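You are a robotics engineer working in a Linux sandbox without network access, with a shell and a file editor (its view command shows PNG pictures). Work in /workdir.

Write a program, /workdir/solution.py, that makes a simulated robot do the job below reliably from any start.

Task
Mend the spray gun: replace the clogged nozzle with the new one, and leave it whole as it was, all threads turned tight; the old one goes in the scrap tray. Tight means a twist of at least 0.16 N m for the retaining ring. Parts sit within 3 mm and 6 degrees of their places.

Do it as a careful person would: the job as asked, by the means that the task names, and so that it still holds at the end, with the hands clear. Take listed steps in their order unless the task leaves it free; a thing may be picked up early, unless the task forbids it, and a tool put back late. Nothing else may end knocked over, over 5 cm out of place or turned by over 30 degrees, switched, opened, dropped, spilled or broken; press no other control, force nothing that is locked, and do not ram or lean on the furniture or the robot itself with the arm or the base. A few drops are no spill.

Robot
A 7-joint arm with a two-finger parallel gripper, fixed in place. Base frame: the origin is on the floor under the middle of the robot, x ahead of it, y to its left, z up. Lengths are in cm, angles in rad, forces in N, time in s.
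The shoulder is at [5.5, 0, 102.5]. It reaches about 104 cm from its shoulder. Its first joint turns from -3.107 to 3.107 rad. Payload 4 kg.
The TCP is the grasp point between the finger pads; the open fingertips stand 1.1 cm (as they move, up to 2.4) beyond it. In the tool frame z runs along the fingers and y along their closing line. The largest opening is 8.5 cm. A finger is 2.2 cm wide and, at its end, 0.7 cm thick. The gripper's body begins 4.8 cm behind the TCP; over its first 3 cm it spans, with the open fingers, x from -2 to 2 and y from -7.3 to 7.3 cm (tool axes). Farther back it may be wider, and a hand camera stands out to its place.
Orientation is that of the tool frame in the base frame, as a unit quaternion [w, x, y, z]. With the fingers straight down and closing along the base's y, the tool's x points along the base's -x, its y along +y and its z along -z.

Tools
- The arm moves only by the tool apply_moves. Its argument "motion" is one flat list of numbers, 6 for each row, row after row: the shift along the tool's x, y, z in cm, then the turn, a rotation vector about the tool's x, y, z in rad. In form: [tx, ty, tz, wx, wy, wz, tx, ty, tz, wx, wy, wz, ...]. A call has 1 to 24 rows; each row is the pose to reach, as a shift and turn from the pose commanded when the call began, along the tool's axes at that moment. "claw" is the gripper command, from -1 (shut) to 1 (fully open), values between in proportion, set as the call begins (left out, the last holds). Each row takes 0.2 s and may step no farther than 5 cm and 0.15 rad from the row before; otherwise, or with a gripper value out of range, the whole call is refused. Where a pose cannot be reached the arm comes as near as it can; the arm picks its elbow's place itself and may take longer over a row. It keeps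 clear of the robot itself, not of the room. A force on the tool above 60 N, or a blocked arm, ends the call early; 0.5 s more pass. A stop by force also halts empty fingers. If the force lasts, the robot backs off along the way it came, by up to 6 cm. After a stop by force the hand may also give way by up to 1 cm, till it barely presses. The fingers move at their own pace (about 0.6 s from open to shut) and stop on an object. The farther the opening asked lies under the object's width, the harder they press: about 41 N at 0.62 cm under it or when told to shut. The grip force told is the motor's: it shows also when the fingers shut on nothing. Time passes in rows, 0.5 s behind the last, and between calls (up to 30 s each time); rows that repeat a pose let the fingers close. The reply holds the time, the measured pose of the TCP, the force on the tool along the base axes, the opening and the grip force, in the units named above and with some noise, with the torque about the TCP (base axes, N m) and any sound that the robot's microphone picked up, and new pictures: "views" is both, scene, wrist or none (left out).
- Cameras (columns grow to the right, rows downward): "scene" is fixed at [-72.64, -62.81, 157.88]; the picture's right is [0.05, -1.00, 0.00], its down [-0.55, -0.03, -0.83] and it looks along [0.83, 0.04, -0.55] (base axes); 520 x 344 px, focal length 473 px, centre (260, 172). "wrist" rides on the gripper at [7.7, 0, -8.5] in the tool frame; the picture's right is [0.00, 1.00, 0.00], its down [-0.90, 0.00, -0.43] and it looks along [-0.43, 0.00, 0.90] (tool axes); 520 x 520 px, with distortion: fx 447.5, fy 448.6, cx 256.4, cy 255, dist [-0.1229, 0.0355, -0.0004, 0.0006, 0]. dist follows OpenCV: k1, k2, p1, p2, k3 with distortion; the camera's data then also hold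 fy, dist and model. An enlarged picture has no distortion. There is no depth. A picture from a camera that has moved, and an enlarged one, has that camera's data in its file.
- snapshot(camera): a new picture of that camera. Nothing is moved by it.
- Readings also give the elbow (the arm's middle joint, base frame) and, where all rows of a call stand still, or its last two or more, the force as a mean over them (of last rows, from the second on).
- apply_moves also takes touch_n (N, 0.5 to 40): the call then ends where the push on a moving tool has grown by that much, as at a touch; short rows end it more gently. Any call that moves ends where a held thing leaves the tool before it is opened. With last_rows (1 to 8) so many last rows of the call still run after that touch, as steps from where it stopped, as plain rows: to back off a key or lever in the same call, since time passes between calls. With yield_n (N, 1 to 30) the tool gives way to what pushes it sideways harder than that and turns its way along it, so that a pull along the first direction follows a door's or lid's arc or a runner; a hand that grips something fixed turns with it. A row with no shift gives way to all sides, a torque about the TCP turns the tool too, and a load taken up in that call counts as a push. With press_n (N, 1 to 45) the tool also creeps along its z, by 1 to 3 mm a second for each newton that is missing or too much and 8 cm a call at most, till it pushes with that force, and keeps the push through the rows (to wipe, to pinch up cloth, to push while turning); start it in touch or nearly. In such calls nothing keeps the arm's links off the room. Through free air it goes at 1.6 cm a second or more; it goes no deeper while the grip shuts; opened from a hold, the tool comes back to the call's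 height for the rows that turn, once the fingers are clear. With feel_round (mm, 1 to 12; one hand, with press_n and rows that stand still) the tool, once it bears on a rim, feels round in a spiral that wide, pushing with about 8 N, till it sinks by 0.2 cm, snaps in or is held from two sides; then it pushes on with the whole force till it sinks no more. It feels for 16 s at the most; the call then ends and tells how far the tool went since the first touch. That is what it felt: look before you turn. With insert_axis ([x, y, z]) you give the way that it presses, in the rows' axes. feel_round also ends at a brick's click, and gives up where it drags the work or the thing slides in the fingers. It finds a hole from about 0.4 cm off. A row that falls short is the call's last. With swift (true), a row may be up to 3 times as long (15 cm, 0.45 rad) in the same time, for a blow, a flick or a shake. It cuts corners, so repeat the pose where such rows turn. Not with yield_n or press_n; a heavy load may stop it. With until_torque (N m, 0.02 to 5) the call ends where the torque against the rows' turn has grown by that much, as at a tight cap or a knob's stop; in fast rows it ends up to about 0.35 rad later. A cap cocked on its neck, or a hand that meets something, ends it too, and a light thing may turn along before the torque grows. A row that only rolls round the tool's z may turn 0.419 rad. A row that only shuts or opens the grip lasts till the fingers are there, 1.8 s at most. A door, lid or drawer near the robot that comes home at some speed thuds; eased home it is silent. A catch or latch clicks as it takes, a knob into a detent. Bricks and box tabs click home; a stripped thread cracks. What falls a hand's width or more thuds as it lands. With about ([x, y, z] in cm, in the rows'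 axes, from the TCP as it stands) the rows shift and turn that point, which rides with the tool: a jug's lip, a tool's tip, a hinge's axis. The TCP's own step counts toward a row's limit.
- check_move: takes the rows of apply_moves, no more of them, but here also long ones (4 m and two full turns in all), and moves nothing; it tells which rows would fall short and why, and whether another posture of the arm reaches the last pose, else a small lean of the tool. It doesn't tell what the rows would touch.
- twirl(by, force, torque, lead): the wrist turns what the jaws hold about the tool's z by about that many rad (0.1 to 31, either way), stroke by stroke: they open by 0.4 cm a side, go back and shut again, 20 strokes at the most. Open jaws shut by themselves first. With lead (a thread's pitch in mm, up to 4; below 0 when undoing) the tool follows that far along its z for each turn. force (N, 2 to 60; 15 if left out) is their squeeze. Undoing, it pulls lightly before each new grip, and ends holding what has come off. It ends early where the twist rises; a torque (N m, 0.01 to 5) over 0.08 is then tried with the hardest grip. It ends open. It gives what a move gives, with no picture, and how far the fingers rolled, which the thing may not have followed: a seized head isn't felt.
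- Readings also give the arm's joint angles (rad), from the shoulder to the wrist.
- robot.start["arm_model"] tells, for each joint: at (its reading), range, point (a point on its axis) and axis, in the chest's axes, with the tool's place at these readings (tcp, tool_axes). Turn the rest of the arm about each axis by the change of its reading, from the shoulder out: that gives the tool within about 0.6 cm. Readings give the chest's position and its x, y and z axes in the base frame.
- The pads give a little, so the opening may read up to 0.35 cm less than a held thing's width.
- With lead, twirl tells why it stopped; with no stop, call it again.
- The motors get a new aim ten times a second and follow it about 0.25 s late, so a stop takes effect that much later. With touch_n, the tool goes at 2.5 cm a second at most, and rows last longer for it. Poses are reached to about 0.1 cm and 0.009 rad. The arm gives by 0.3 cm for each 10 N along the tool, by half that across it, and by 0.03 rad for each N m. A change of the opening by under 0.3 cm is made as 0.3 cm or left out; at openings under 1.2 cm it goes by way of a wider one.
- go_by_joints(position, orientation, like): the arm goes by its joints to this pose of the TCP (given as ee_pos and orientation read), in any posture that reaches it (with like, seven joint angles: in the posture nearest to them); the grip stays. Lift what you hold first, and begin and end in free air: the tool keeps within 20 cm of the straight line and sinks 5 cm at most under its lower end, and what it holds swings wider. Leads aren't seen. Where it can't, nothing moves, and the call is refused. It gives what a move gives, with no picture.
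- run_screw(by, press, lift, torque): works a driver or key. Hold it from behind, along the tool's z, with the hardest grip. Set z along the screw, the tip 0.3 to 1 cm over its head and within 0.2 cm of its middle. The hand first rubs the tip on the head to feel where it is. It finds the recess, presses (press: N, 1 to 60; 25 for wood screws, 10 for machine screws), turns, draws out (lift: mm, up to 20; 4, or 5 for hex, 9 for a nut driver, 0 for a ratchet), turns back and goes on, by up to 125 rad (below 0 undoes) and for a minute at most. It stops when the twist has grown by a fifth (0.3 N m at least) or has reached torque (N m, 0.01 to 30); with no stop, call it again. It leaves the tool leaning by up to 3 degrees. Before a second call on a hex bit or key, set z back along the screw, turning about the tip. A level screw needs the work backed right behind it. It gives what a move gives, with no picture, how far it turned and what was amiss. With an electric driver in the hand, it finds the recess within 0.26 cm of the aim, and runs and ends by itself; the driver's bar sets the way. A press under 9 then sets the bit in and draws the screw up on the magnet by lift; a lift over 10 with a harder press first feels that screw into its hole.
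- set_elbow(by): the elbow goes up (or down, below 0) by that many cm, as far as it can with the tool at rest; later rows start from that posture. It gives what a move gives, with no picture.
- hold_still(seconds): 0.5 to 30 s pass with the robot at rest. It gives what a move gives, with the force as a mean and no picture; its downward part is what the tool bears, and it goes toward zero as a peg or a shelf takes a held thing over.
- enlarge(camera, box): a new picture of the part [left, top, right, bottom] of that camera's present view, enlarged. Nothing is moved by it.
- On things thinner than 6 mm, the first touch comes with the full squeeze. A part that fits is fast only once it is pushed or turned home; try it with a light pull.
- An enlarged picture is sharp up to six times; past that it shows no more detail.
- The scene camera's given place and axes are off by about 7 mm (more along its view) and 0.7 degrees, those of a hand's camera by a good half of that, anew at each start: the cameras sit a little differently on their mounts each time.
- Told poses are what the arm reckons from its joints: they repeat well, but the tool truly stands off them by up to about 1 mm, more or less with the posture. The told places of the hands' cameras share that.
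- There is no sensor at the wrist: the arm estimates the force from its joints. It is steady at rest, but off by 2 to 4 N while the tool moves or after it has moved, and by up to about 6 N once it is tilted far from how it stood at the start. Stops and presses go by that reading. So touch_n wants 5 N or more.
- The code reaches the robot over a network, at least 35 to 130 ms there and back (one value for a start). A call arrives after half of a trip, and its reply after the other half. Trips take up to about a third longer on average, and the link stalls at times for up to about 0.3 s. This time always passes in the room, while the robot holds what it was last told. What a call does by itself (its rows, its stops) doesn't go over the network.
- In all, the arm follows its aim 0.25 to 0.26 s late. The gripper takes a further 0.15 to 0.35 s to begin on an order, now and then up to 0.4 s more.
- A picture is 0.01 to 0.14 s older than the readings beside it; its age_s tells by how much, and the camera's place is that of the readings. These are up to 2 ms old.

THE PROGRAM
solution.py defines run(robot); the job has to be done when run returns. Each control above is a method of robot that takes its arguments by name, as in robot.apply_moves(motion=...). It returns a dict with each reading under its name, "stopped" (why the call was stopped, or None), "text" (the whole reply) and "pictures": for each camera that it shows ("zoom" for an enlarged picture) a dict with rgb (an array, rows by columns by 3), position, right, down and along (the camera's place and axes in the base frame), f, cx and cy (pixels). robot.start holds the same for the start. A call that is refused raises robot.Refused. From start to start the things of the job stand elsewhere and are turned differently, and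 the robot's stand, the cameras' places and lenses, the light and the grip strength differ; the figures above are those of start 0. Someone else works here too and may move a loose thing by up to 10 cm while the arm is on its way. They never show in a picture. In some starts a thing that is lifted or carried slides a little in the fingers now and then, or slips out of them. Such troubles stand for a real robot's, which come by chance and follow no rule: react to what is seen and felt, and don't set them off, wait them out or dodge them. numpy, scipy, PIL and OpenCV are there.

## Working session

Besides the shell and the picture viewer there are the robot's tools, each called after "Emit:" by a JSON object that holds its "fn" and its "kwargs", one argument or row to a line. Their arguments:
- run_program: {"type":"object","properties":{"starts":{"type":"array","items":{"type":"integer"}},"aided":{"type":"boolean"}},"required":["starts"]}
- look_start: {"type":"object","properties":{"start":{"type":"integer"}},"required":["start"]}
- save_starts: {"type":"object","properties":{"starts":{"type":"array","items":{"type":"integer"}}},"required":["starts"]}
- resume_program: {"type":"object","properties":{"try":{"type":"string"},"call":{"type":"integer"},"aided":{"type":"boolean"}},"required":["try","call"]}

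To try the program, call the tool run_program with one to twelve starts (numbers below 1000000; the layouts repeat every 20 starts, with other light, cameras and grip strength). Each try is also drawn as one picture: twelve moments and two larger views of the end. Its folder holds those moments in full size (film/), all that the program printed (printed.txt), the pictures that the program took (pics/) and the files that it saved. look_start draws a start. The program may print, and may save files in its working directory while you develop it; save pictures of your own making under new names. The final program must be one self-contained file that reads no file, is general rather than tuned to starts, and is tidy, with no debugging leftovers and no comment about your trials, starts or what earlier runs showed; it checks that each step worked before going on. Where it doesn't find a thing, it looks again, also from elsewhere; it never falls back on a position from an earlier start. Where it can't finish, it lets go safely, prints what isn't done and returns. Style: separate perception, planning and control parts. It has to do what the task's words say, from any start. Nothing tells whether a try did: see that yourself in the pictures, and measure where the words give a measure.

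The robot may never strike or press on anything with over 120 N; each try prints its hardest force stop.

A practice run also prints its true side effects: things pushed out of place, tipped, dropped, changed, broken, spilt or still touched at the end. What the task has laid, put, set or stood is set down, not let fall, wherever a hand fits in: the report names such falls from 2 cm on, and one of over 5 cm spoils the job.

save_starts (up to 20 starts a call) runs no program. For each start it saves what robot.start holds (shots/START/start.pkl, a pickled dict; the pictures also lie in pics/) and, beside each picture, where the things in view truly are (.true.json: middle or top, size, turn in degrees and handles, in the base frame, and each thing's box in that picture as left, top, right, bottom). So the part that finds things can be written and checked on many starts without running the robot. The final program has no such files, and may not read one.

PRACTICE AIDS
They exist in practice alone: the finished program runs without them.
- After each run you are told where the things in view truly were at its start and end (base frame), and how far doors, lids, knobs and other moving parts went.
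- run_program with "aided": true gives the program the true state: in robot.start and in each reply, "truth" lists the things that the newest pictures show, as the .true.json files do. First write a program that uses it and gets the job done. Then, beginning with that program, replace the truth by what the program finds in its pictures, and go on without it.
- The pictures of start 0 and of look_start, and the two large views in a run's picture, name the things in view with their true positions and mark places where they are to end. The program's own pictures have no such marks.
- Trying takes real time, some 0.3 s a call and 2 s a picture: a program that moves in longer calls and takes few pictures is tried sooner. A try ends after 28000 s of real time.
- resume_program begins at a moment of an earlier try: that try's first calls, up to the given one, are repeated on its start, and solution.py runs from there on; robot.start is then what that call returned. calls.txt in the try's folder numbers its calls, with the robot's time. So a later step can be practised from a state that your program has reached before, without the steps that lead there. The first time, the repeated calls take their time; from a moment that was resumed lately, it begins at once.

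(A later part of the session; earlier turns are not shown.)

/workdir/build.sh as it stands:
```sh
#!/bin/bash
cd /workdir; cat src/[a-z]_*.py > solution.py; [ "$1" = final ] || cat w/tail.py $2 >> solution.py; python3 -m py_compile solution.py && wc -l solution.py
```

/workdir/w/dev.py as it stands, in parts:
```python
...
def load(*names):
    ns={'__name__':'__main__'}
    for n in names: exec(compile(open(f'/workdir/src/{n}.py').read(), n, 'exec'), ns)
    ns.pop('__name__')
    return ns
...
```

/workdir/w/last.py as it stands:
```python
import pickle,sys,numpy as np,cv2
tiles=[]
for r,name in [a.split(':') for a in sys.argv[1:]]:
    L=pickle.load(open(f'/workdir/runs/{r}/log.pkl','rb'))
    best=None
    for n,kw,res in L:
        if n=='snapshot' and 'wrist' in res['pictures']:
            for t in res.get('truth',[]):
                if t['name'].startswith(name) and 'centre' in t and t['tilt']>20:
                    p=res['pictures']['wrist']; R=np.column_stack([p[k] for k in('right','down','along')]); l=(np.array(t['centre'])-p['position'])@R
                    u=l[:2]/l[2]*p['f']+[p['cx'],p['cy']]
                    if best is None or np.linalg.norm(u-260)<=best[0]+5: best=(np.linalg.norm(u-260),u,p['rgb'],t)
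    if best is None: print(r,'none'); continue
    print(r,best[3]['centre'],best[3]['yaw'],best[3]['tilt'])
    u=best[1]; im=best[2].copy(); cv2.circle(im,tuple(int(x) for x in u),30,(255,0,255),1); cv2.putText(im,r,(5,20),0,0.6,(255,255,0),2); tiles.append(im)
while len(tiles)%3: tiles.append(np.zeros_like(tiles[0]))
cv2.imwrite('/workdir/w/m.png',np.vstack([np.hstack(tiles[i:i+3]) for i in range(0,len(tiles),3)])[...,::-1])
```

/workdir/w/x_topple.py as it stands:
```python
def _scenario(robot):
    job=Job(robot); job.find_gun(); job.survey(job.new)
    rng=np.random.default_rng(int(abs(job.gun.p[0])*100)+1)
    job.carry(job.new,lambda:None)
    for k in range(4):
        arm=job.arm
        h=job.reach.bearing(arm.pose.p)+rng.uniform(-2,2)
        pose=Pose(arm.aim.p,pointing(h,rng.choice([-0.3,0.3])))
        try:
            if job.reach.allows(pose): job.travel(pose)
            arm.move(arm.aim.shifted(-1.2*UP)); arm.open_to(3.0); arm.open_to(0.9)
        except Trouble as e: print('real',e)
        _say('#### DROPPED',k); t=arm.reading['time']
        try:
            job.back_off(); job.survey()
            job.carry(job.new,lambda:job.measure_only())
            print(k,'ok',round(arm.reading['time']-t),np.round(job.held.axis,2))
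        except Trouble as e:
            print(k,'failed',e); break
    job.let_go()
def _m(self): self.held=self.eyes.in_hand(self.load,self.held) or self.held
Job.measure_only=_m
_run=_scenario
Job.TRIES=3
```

```bash
cd /workdir; sed -i '/^Job.TRIES=3/d' w/x_topple.py; ./build.sh dev w/x_topple.py
```

```text
1744 solution.py
```

Emit:
{"fn": "run_program", "kwargs": {
  "starts": [181,182,196],
  "aided": true
}}

```text
start 181: the program ran to its end; ended at 560 s after 321 calls; force stops 0; side effects: none; picture: runs/041_start181/film.png
truly, at the start (base frame, cm): new nozzle middle [18.3, -46.1, 75.7], turned -67.0 degrees; air cap middle [23.3, -54.4, 84.4], turned -135.0 degrees; retaining ring middle [23.3, -54.4, 82.5], turned -135.0 degrees; scrap tray top [10.6, -67.2, 74.4], turned -135.0 degrees
truly, at the end (base frame, cm): new nozzle middle [19.3, -45.5, 75.7], turned -46.0 degrees; air cap middle [23.3, -54.4, 84.4], turned -135.0 degrees; retaining ring middle [23.3, -54.4, 82.5], turned -135.0 degrees; scrap tray top [10.6, -67.2, 74.4], turned -135.0 degrees; scrap tray middle [10.6, -67.2, 75.5], turned -135.0 degrees; leaflet middle [28.8, -73.6, 87.3], turned -138.0 degrees; masking cap middle [43.8, -24.1, 76.6], turned -135.0 degrees; masking cap middle [48.8, -24.0, 76.6], turned -135.0 degrees; masking cap middle [48.9, -19.0, 76.6], turned -135.0 degrees; medium masking plug middle [54.5, -26.1, 76.1], turned -135.0 degrees
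0 ok 107 [-0.26  0.01 -0.96]
1 ok 42 [-0.11  0.   -0.99]
2 ok 118 [-0.24  0.   -0.97]
3 ok 176 [-0.11  0.01 -0.99]

start 182: the program ran to its end; ended at 492 s after 273 calls; force stops 0; side effects: none; picture: runs/041_start182/film.png
truly, at the start (base frame, cm): new nozzle middle [34.4, -54.5, 75.7], turned -167.0 degrees; air cap middle [23.3, -54.4, 84.4], turned -135.0 degrees; retaining ring middle [23.3, -54.4, 82.5], turned -135.0 degrees; scrap tray top [10.6, -67.2, 74.4], turned -135.0 degrees
truly, at the end (base frame, cm): new nozzle middle [29.2, -45.4, 75.7], turned 131.0 degrees; air cap middle [23.3, -54.4, 84.4], turned -135.0 degrees; retaining ring middle [23.3, -54.4, 82.5], turned -135.0 degrees; clogged nozzle middle [23.3, -54.4, 83.2], turned -135.0 degrees; scrap tray top [10.6, -67.2, 74.4], turned -135.0 degrees; leaflet middle [37.2, -72.4, 87.3], turned -137.0 degrees; masking cap middle [43.8, -24.1, 76.6], turned -135.0 degrees; medium masking plug middle [50.8, -29.8, 76.1], turned -135.0 degrees; masking cap middle [48.8, -24.0, 76.6], turned -135.0 degrees; scrap tray middle [10.6, -67.2, 75.5], turned -135.0 degrees; medium masking plug middle [54.5, -26.1, 76.1], turned -135.0 degrees; masking cap middle [48.9, -19.0, 76.6], turned -135.0 degrees
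0 ok 115 [-0.13  0.01 -0.99]
1 ok 44 [-0.12 -0.02 -0.99]
2 ok 128 [-0.13  0.04 -0.99]
3 ok 80 [ 0.11  0.   -0.99]

start 196: the program ran to its end; ended at 155 s after 91 calls; force stops 0; side effects: none; picture: runs/041_start196/film.png
truly, at the start (base frame, cm): new nozzle middle [30.9, -47.1, 75.7], turned 28.0 degrees; air cap middle [23.3, -40.3, 84.4], turned -135.0 degrees; retaining ring middle [23.3, -40.3, 82.5], turned -135.0 degrees; scrap tray top [10.6, -53.0, 74.4], turned -135.0 degrees; scrap tray middle [10.6, -53.0, 75.5], turned -135.0 degrees
truly, at the end (base frame, cm): new nozzle middle [32.2, -46.9, 74.8], turned -78.0 degrees; air cap middle [23.3, -40.3, 84.4], turned -135.0 degrees; retaining ring middle [23.3, -40.3, 82.5], turned -135.0 degrees; scrap tray top [10.6, -53.0, 74.4], turned -135.0 degrees; scrap tray middle [10.6, -53.0, 75.5], turned -135.0 degrees
Mishap: the new nozzle is out of reach.
Mishap: the new nozzle is out of reach.
Mishap: the new nozzle is out of reach.
Mishap: the new nozzle is out of reach.
Mishap: the new nozzle is out of reach.
0 failed the new nozzle could not be brought to its place
```

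```bash
cd /workdir; python3 w/last.py 041_start196:new; python3 - <<'E'
import cv2
im=cv2.imread('/workdir/w/m.png')[:,:520]; f=cv2.imread('/workdir/runs/041_start196/film.png')[600:,:640]
import numpy as np
cv2.imwrite('/workdir/w/m.png',np.hstack([im[:400],f]))
E
python3 - <<'E'
import pickle
L=pickle.load(open('/workdir/runs/041_start196/log.pkl','rb'))
print([t for n,k,r in L for t in r.get('truth',[]) if t['name']=='leaflet'][:1])
E
```

```text
041_start196 [32.2, -46.9, 74.8] -78.0 90
[{'name': 'leaflet', 'centre': [41.4, -54.9, 87.3], 'size': [42.0, 19.3, 26.5], 'yaw': -134.0, 'tilt': 0, 'foot_top_z': [74.0, 100.5]}]
```

View /workdir/w/m.png

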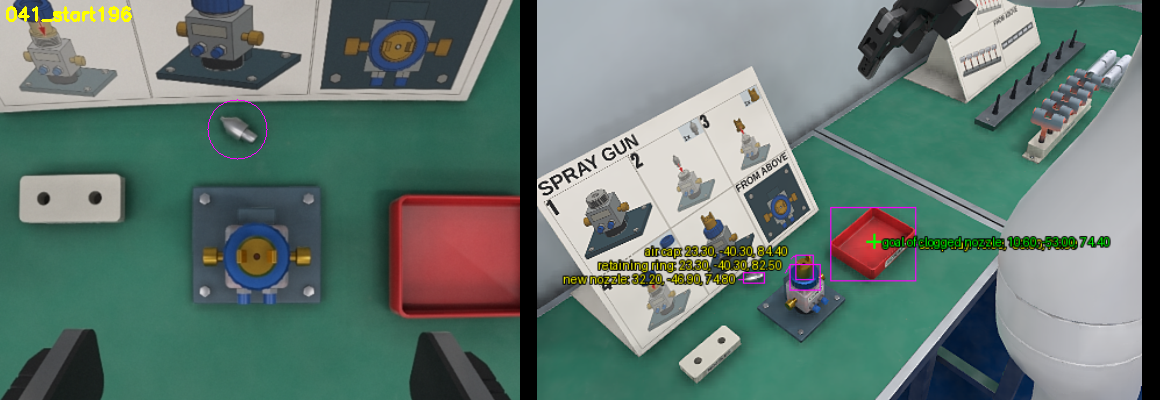

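```bash
cd /workdir; cp -r src w/src_final2; ./build.sh final; awk 'length>120 {print NR": "$0}' solution.py; grep -n -i -E "truth|open\(|pickle|debug|start [0-9]" solution.py; md5sum solution.py
```

```text
1661 solution.py
b3974dd99dcfb069f07d4de8dc1c86b6  solution.py
```

Emit:
{"fn": "run_program", "kwargs": {
  "starts": [3010,3011,3012,3013,3014,3015,3016,3017,3018,3019]
}}

```text
start 3010: the program ran to its end; ended at 499 s after 287 calls; force stops 0; side effects: none; picture: runs/042_start3010/film.png
truly, at the start (base frame, cm): new nozzle middle [17.7, -55.7, 75.7], turned 168.0 degrees; air cap middle [23.3, -61.5, 84.4], turned -135.0 degrees; retaining ring middle [23.3, -61.5, 82.5], turned -135.0 degrees; scrap tray top [10.6, -74.2, 74.4], turned -135.0 degrees
truly, at the end (base frame, cm): new nozzle middle [23.4, -61.5, 83.2], turned 99.0 degrees; air cap middle [23.4, -61.6, 84.4], turned -133.0 degrees; retaining ring middle [23.3, -61.5, 82.5], turned 80.0 degrees; clogged nozzle middle [11.3, -72.6, 76.1], turned 121.0 degrees; scrap tray top [10.6, -74.2, 74.4], turned -135.0 degrees; leaflet middle [31.7, -81.3, 87.3], turned -132.0 degrees; scrap tray middle [10.6, -74.2, 75.5], turned -135.0 degrees; medium masking plug middle [50.8, -36.9, 76.1], turned -135.0 degrees
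Done: the gun has its new nozzle and is tight; the clogged nozzle is in the scrap tray.

start 3011: the program ran to its end; ended at 373 s after 203 calls; force stops 0; side effects: none; picture: runs/042_start3011/film.png
truly, at the start (base frame, cm): new nozzle middle [36.0, -44.9, 75.7], turned 0.0 degrees; air cap middle [26.9, -43.8, 84.4], turned -135.0 degrees; retaining ring middle [26.9, -43.8, 82.5], turned -135.0 degrees; clogged nozzle middle [26.9, -43.8, 83.2], turned -135.0 degrees; scrap tray top [14.1, -56.6, 74.4], turned -135.0 degrees; leaflet middle [42.6, -56.4, 87.3], turned -136.0 degrees; scrap tray middle [14.1, -56.6, 75.5], turned -135.0 degrees; masking cap middle [47.3, -13.5, 76.6], turned -135.0 degrees
truly, at the end (base frame, cm): new nozzle middle [36.6, -46.8, 74.9], turned 37.0 degrees; air cap middle [31.9, -33.0, 75.8], turned -99.0 degrees; retaining ring middle [19.8, -35.9, 74.8], turned 161.0 degrees; clogged nozzle middle [15.9, -54.9, 76.1], turned -159.0 degrees; scrap tray top [14.1, -56.6, 74.4], turned -135.0 degrees; scrap tray middle [14.1, -56.6, 75.5], turned -135.0 degrees; leaflet middle [42.6, -56.4, 87.3], turned -136.0 degrees
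Mishap: the new nozzle slipped out of the fingers.
Mishap: the new nozzle slipped out of the fingers.
Mishap: the new nozzle is out of reach.
Mishap: the new nozzle is out of reach.
Mishap: the new nozzle is out of reach.
Mishap: the new nozzle is out of reach.
Mishap: the new nozzle is out of reach.
Stopped: the new nozzle could not be brought to its place. Not done: fit the new nozzle; put the air cap back and tighten the ring.

start 3012: the program ran to its end; ended at 576 s after 357 calls; force stops 0; side effects: none; picture: runs/042_start3012/film.png
truly, at the start (base frame, cm): new nozzle middle [26.9, -39.4, 75.7], turned 135.0 degrees; air cap middle [26.9, -50.9, 84.4], turned -135.0 degrees; retaining ring middle [26.9, -50.9, 82.5], turned -135.0 degrees; scrap tray top [14.1, -63.6, 74.4], turned -135.0 degrees; masking cap middle [47.3, -20.6, 76.6], turned -135.0 degrees; masking cap middle [52.3, -20.5, 76.6], turned -135.0 degrees
truly, at the end (base frame, cm): new nozzle middle [26.9, -51.0, 83.2], turned 105.0 degrees; air cap middle [26.9, -50.9, 84.4], turned -135.0 degrees; retaining ring middle [26.9, -50.9, 82.5], turned 31.0 degrees; clogged nozzle middle [16.0, -63.0, 76.1], turned -90.0 degrees; scrap tray top [14.1, -63.6, 74.4], turned -135.0 degrees; leaflet middle [39.2, -67.2, 87.3], turned -130.0 degrees; scrap tray middle [14.1, -63.6, 75.5], turned -135.0 degrees; masking cap middle [47.3, -20.6, 76.6], turned -135.0 degrees; medium masking plug middle [54.4, -26.2, 76.1], turned -135.0 degrees; masking cap middle [52.3, -20.5, 76.6], turned -135.0 degrees
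Done: the gun has its new nozzle and is tight; the clogged nozzle is in the scrap tray.

start 3013: the program ran to its end; ended at 524 s after 289 calls; force stops 0; side effects: none; picture: runs/042_start3013/film.png
truly, at the start (base frame, cm): new nozzle middle [27.3, -40.9, 75.7], turned 45.0 degrees; air cap middle [26.9, -58.0, 84.4], turned -135.0 degrees; retaining ring middle [26.9, -58.0, 82.5], turned -135.0 degrees; scrap tray top [14.1, -70.7, 74.4], turned -135.0 degrees; masking cap middle [47.3, -27.7, 76.6], turned -135.0 degrees; masking cap middle [52.3, -27.6, 76.6], turned -135.0 degrees; masking cap middle [52.4, -22.6, 76.6], turned -135.0 degrees; medium masking plug middle [54.4, -33.3, 76.1], turned -135.0 degrees; medium masking plug middle [58.0, -29.6, 76.1], turned -135.0 degrees; large masking plug middle [59.7, -35.0, 76.1], turned -135.0 degrees
truly, at the end (base frame, cm): new nozzle middle [26.8, -58.0, 83.2], turned 46.0 degrees; air cap middle [26.8, -58.0, 84.4], turned -135.0 degrees; retaining ring middle [26.9, -58.0, 82.5], turned -95.0 degrees; clogged nozzle middle [15.8, -69.0, 76.1], turned -150.0 degrees; scrap tray top [14.1, -70.7, 74.4], turned -135.0 degrees; leaflet middle [50.0, -65.0, 87.3], turned -130.0 degrees; scrap tray middle [14.1, -70.7, 75.5], turned -135.0 degrees; masking cap middle [47.3, -27.7, 76.6], turned -135.0 degrees; medium masking plug middle [54.4, -33.3, 76.1], turned -135.0 degrees; masking cap middle [52.3, -27.6, 76.6], turned -135.0 degrees
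Done: the gun has its new nozzle and is tight; the clogged nozzle is in the scrap tray.

start 3014: the program ran to its end; ended at 530 s after 322 calls; force stops 0; side effects: none; picture: runs/042_start3014/film.png
truly, at the start (base frame, cm): new nozzle middle [31.2, -30.7, 75.7], turned 111.0 degrees; air cap middle [30.4, -47.4, 84.4], turned -135.0 degrees; retaining ring middle [30.4, -47.4, 82.5], turned -135.0 degrees; scrap tray top [17.7, -60.1, 74.4], turned -135.0 degrees; masking cap middle [50.8, -17.1, 76.6], turned -135.0 degrees; masking cap middle [55.9, -12.0, 76.6], turned -135.0 degrees; masking cap middle [55.9, -17.0, 76.6], turned -135.0 degrees; medium masking plug middle [57.9, -22.7, 76.1], turned -135.0 degrees; medium masking plug middle [61.6, -19.0, 76.1], turned -135.0 degrees; large masking plug middle [63.3, -24.4, 76.1], turned -135.0 degrees
truly, at the end (base frame, cm): new nozzle middle [30.4, -47.4, 83.2], turned 112.0 degrees; air cap middle [30.4, -47.4, 84.4], turned -135.0 degrees; retaining ring middle [30.4, -47.4, 82.5], turned 112.0 degrees; clogged nozzle middle [18.4, -59.4, 76.1], turned -110.0 degrees; scrap tray top [17.7, -60.1, 74.4], turned -135.0 degrees; leaflet middle [43.1, -61.2, 87.3], turned -141.0 degrees; scrap tray middle [17.7, -60.1, 75.5], turned -135.0 degrees; medium masking plug middle [57.9, -22.7, 76.1], turned -135.0 degrees
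Done: the gun has its new nozzle and is tight; the clogged nozzle is in the scrap tray.

start 3015: the program ran to its end; ended at 508 s after 301 calls; force stops 0; side effects: none; picture: runs/042_start3015/film.png
truly, at the start (base frame, cm): new nozzle middle [19.8, -27.9, 75.7], turned -87.0 degrees; air cap middle [26.9, -36.8, 84.4], turned -135.0 degrees; retaining ring middle [26.9, -36.8, 82.5], turned -135.0 degrees; scrap tray top [14.1, -49.5, 74.4], turned -135.0 degrees; scrap tray middle [14.1, -49.5, 75.5], turned -135.0 degrees; leaflet middle [41.2, -52.4, 87.3], turned -131.0 degrees
truly, at the end (base frame, cm): new nozzle middle [26.8, -36.8, 83.2], turned -97.0 degrees; air cap middle [26.9, -36.8, 84.4], turned -135.0 degrees; retaining ring middle [26.9, -36.8, 82.5], turned -4.0 degrees; clogged nozzle middle [15.8, -47.8, 76.1], turned -160.0 degrees; scrap tray top [14.1, -49.5, 74.4], turned -135.0 degrees; leaflet middle [41.2, -52.4, 87.3], turned -131.0 degrees; scrap tray middle [14.1, -49.5, 75.5], turned -135.0 degrees; masking cap middle [47.3, -6.4, 76.6], turned -135.0 degrees; medium masking plug middle [54.4, -12.1, 76.1], turned -135.0 degrees; masking cap middle [52.3, -6.4, 76.6], turned -135.0 degrees
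Done: the gun has its new nozzle and is tight; the clogged nozzle is in the scrap tray.

start 3016: the program ran to its end; ended at 616 s after 328 calls; force stops 0; side effects: none; picture: runs/042_start3016/film.png
truly, at the start (base frame, cm): new nozzle middle [30.9, -47.1, 75.7], turned 28.0 degrees; air cap middle [23.3, -40.3, 84.4], turned -135.0 degrees; retaining ring middle [23.3, -40.3, 82.5], turned -135.0 degrees; clogged nozzle middle [23.3, -40.3, 83.2], turned -135.0 degrees; scrap tray top [10.6, -53.0, 74.4], turned -135.0 degrees; leaflet middle [41.4, -54.9, 87.3], turned -134.0 degrees; masking cap middle [43.8, -10.0, 76.6], turned -135.0 degrees; medium masking plug middle [50.8, -15.6, 76.1], turned -135.0 degrees; masking cap middle [48.8, -9.9, 76.6], turned -135.0 degrees; large masking plug middle [56.2, -17.3, 76.1], turned -135.0 degrees; medium masking plug middle [54.5, -12.0, 76.1], turned -135.0 degrees
truly, at the end (base frame, cm): new nozzle middle [23.3, -40.3, 83.2], turned 117.0 degrees; air cap middle [23.3, -40.3, 84.4], turned -135.0 degrees; retaining ring middle [23.3, -40.3, 82.5], turned 111.0 degrees; clogged nozzle middle [12.3, -51.3, 76.1], turned -149.0 degrees; scrap tray top [10.6, -53.0, 74.4], turned -135.0 degrees; leaflet middle [41.4, -54.9, 87.3], turned -134.0 degrees; scrap tray middle [10.6, -53.0, 75.5], turned -135.0 degrees; masking cap middle [43.8, -10.0, 76.6], turned -135.0 degrees; medium masking plug middle [50.8, -15.6, 76.1], turned -135.0 degrees; masking cap middle [48.8, -9.9, 76.6], turned -135.0 degrees
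Mishap: the air cap slipped out of the fingers.
Mishap: the air cap slipped out of the fingers.
Mishap: the air cap slipped out of the fingers.
Done: the gun has its new nozzle and is tight; the clogged nozzle is in the scrap tray.

start 3017: the program ran to its end; ended at 488 s after 274 calls; force stops 0; side effects: none; picture: runs/042_start3017/film.png
truly, at the start (base frame, cm): new nozzle middle [41.0, -39.2, 75.7], turned 71.0 degrees; air cap middle [30.4, -47.4, 84.4], turned -135.0 degrees; retaining ring middle [30.4, -47.4, 82.5], turned -135.0 degrees; clogged nozzle middle [30.4, -47.4, 83.2], turned -135.0 degrees; scrap tray top [17.7, -60.1, 74.4], turned -135.0 degrees; leaflet middle [42.9, -68.0, 87.3], turned -136.0 degrees; masking cap middle [50.8, -17.0, 76.6], turned -135.0 degrees; scrap tray middle [17.7, -60.1, 75.5], turned -135.0 degrees; medium masking plug middle [57.9, -22.7, 76.1], turned -135.0 degrees; masking cap middle [55.9, -17.0, 76.6], turned -135.0 degrees
truly, at the end (base frame, cm): new nozzle middle [30.4, -47.4, 83.2], turned 11.0 degrees; air cap middle [30.4, -47.4, 84.4], turned -137.0 degrees; retaining ring middle [30.4, -47.4, 82.5], turned 113.0 degrees; clogged nozzle middle [19.4, -58.5, 76.1], turned -150.0 degrees; scrap tray top [17.7, -60.1, 74.4], turned -135.0 degrees; leaflet middle [42.9, -68.0, 87.3], turned -136.0 degrees; scrap tray middle [17.7, -60.1, 75.5], turned -135.0 degrees; masking cap middle [50.8, -17.0, 76.6], turned -135.0 degrees; medium masking plug middle [57.9, -22.7, 76.1], turned -135.0 degrees; masking cap middle [55.9, -17.0, 76.6], turned -135.0 degrees
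Done: the gun has its new nozzle and is tight; the clogged nozzle is in the scrap tray.

start 3018: the program ran to its end; ended at 628 s after 405 calls; force stops 0; side effects: none; picture: runs/042_start3018/film.png
truly, at the start (base frame, cm): new nozzle middle [7.2, -54.3, 75.7], turned -129.0 degrees; air cap middle [16.3, -54.5, 84.4], turned -135.0 degrees; retaining ring middle [16.3, -54.5, 82.5], turned -135.0 degrees; scrap tray top [3.5, -67.2, 74.4], turned -135.0 degrees; leaflet middle [30.6, -66.8, 87.3], turned -141.0 degrees; scrap tray middle [3.5, -67.2, 75.5], turned -135.0 degrees; masking cap middle [36.7, -24.1, 76.6], turned -135.0 degrees
truly, at the end (base frame, cm): new nozzle middle [16.2, -54.5, 83.2], turned -79.0 degrees; air cap middle [16.2, -54.5, 84.4], turned -135.0 degrees; retaining ring middle [16.3, -54.5, 82.5], turned 96.0 degrees; clogged nozzle middle [5.2, -65.6, 76.1], turned -141.0 degrees; scrap tray top [3.5, -67.2, 74.4], turned -135.0 degrees; leaflet middle [30.6, -66.8, 87.3], turned -141.0 degrees; scrap tray middle [3.5, -67.2, 75.5], turned -135.0 degrees; masking cap middle [36.7, -24.1, 76.6], turned -135.0 degrees; medium masking plug middle [43.8, -29.8, 76.1], turned -135.0 degrees; masking cap middle [41.7, -24.1, 76.6], turned -135.0 degrees
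Done: the gun has its new nozzle and is tight; the clogged nozzle is in the scrap tray.

start 3019: the program ran to its end; ended at 543 s after 316 calls; force stops 0; side effects: none; picture: runs/042_start3019/film.png
truly, at the start (base frame, cm): new nozzle middle [20.1, -72.1, 75.7], turned 146.0 degrees; air cap middle [23.3, -54.5, 84.4], turned -135.0 degrees; retaining ring middle [23.3, -54.5, 82.5], turned -135.0 degrees; scrap tray top [10.6, -67.2, 74.4], turned -135.0 degrees
truly, at the end (base frame, cm): new nozzle middle [23.3, -54.5, 83.2], turned 96.0 degrees; air cap middle [23.3, -54.5, 84.4], turned -135.0 degrees; retaining ring middle [23.3, -54.5, 82.5], turned -52.0 degrees; clogged nozzle middle [12.2, -65.5, 76.1], turned -150.0 degrees; scrap tray top [10.6, -67.2, 74.4], turned -135.0 degrees; leaflet middle [46.6, -61.7, 87.3], turned -139.0 degrees; scrap tray middle [10.6, -67.2, 75.5], turned -135.0 degrees
Done: the gun has its new nozzle and is tight; the clogged nozzle is in the scrap tray.
```

```bash
cd /workdir && md5sum solution.py && wc -l solution.py && ls runs | tail -12 && ls runs/042_start3011 && cat runs/042_start3011/printed.txt
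```

```text
b3974dd99dcfb069f07d4de8dc1c86b6  solution.py
1661 solution.py
041_start182
041_start196
042_start3010
042_start3011
042_start3012
042_start3013
042_start3014
042_start3015
042_start3016
042_start3017
042_start3018
042_start3019
calls.txt
film
film.png
pics
printed.txt
solution.py
Mishap: the new nozzle slipped out of the fingers.
Mishap: the new nozzle slipped out of the fingers.
Mishap: the new nozzle is out of reach.
Mishap: the new nozzle is out of reach.
Mishap: the new nozzle is out of reach.
Mishap: the new nozzle is out of reach.
Mishap: the new nozzle is out of reach.
Stopped: the new nozzle could not be brought to its place. Not done: fit the new nozzle; put the air cap back and tighten the ring.
```

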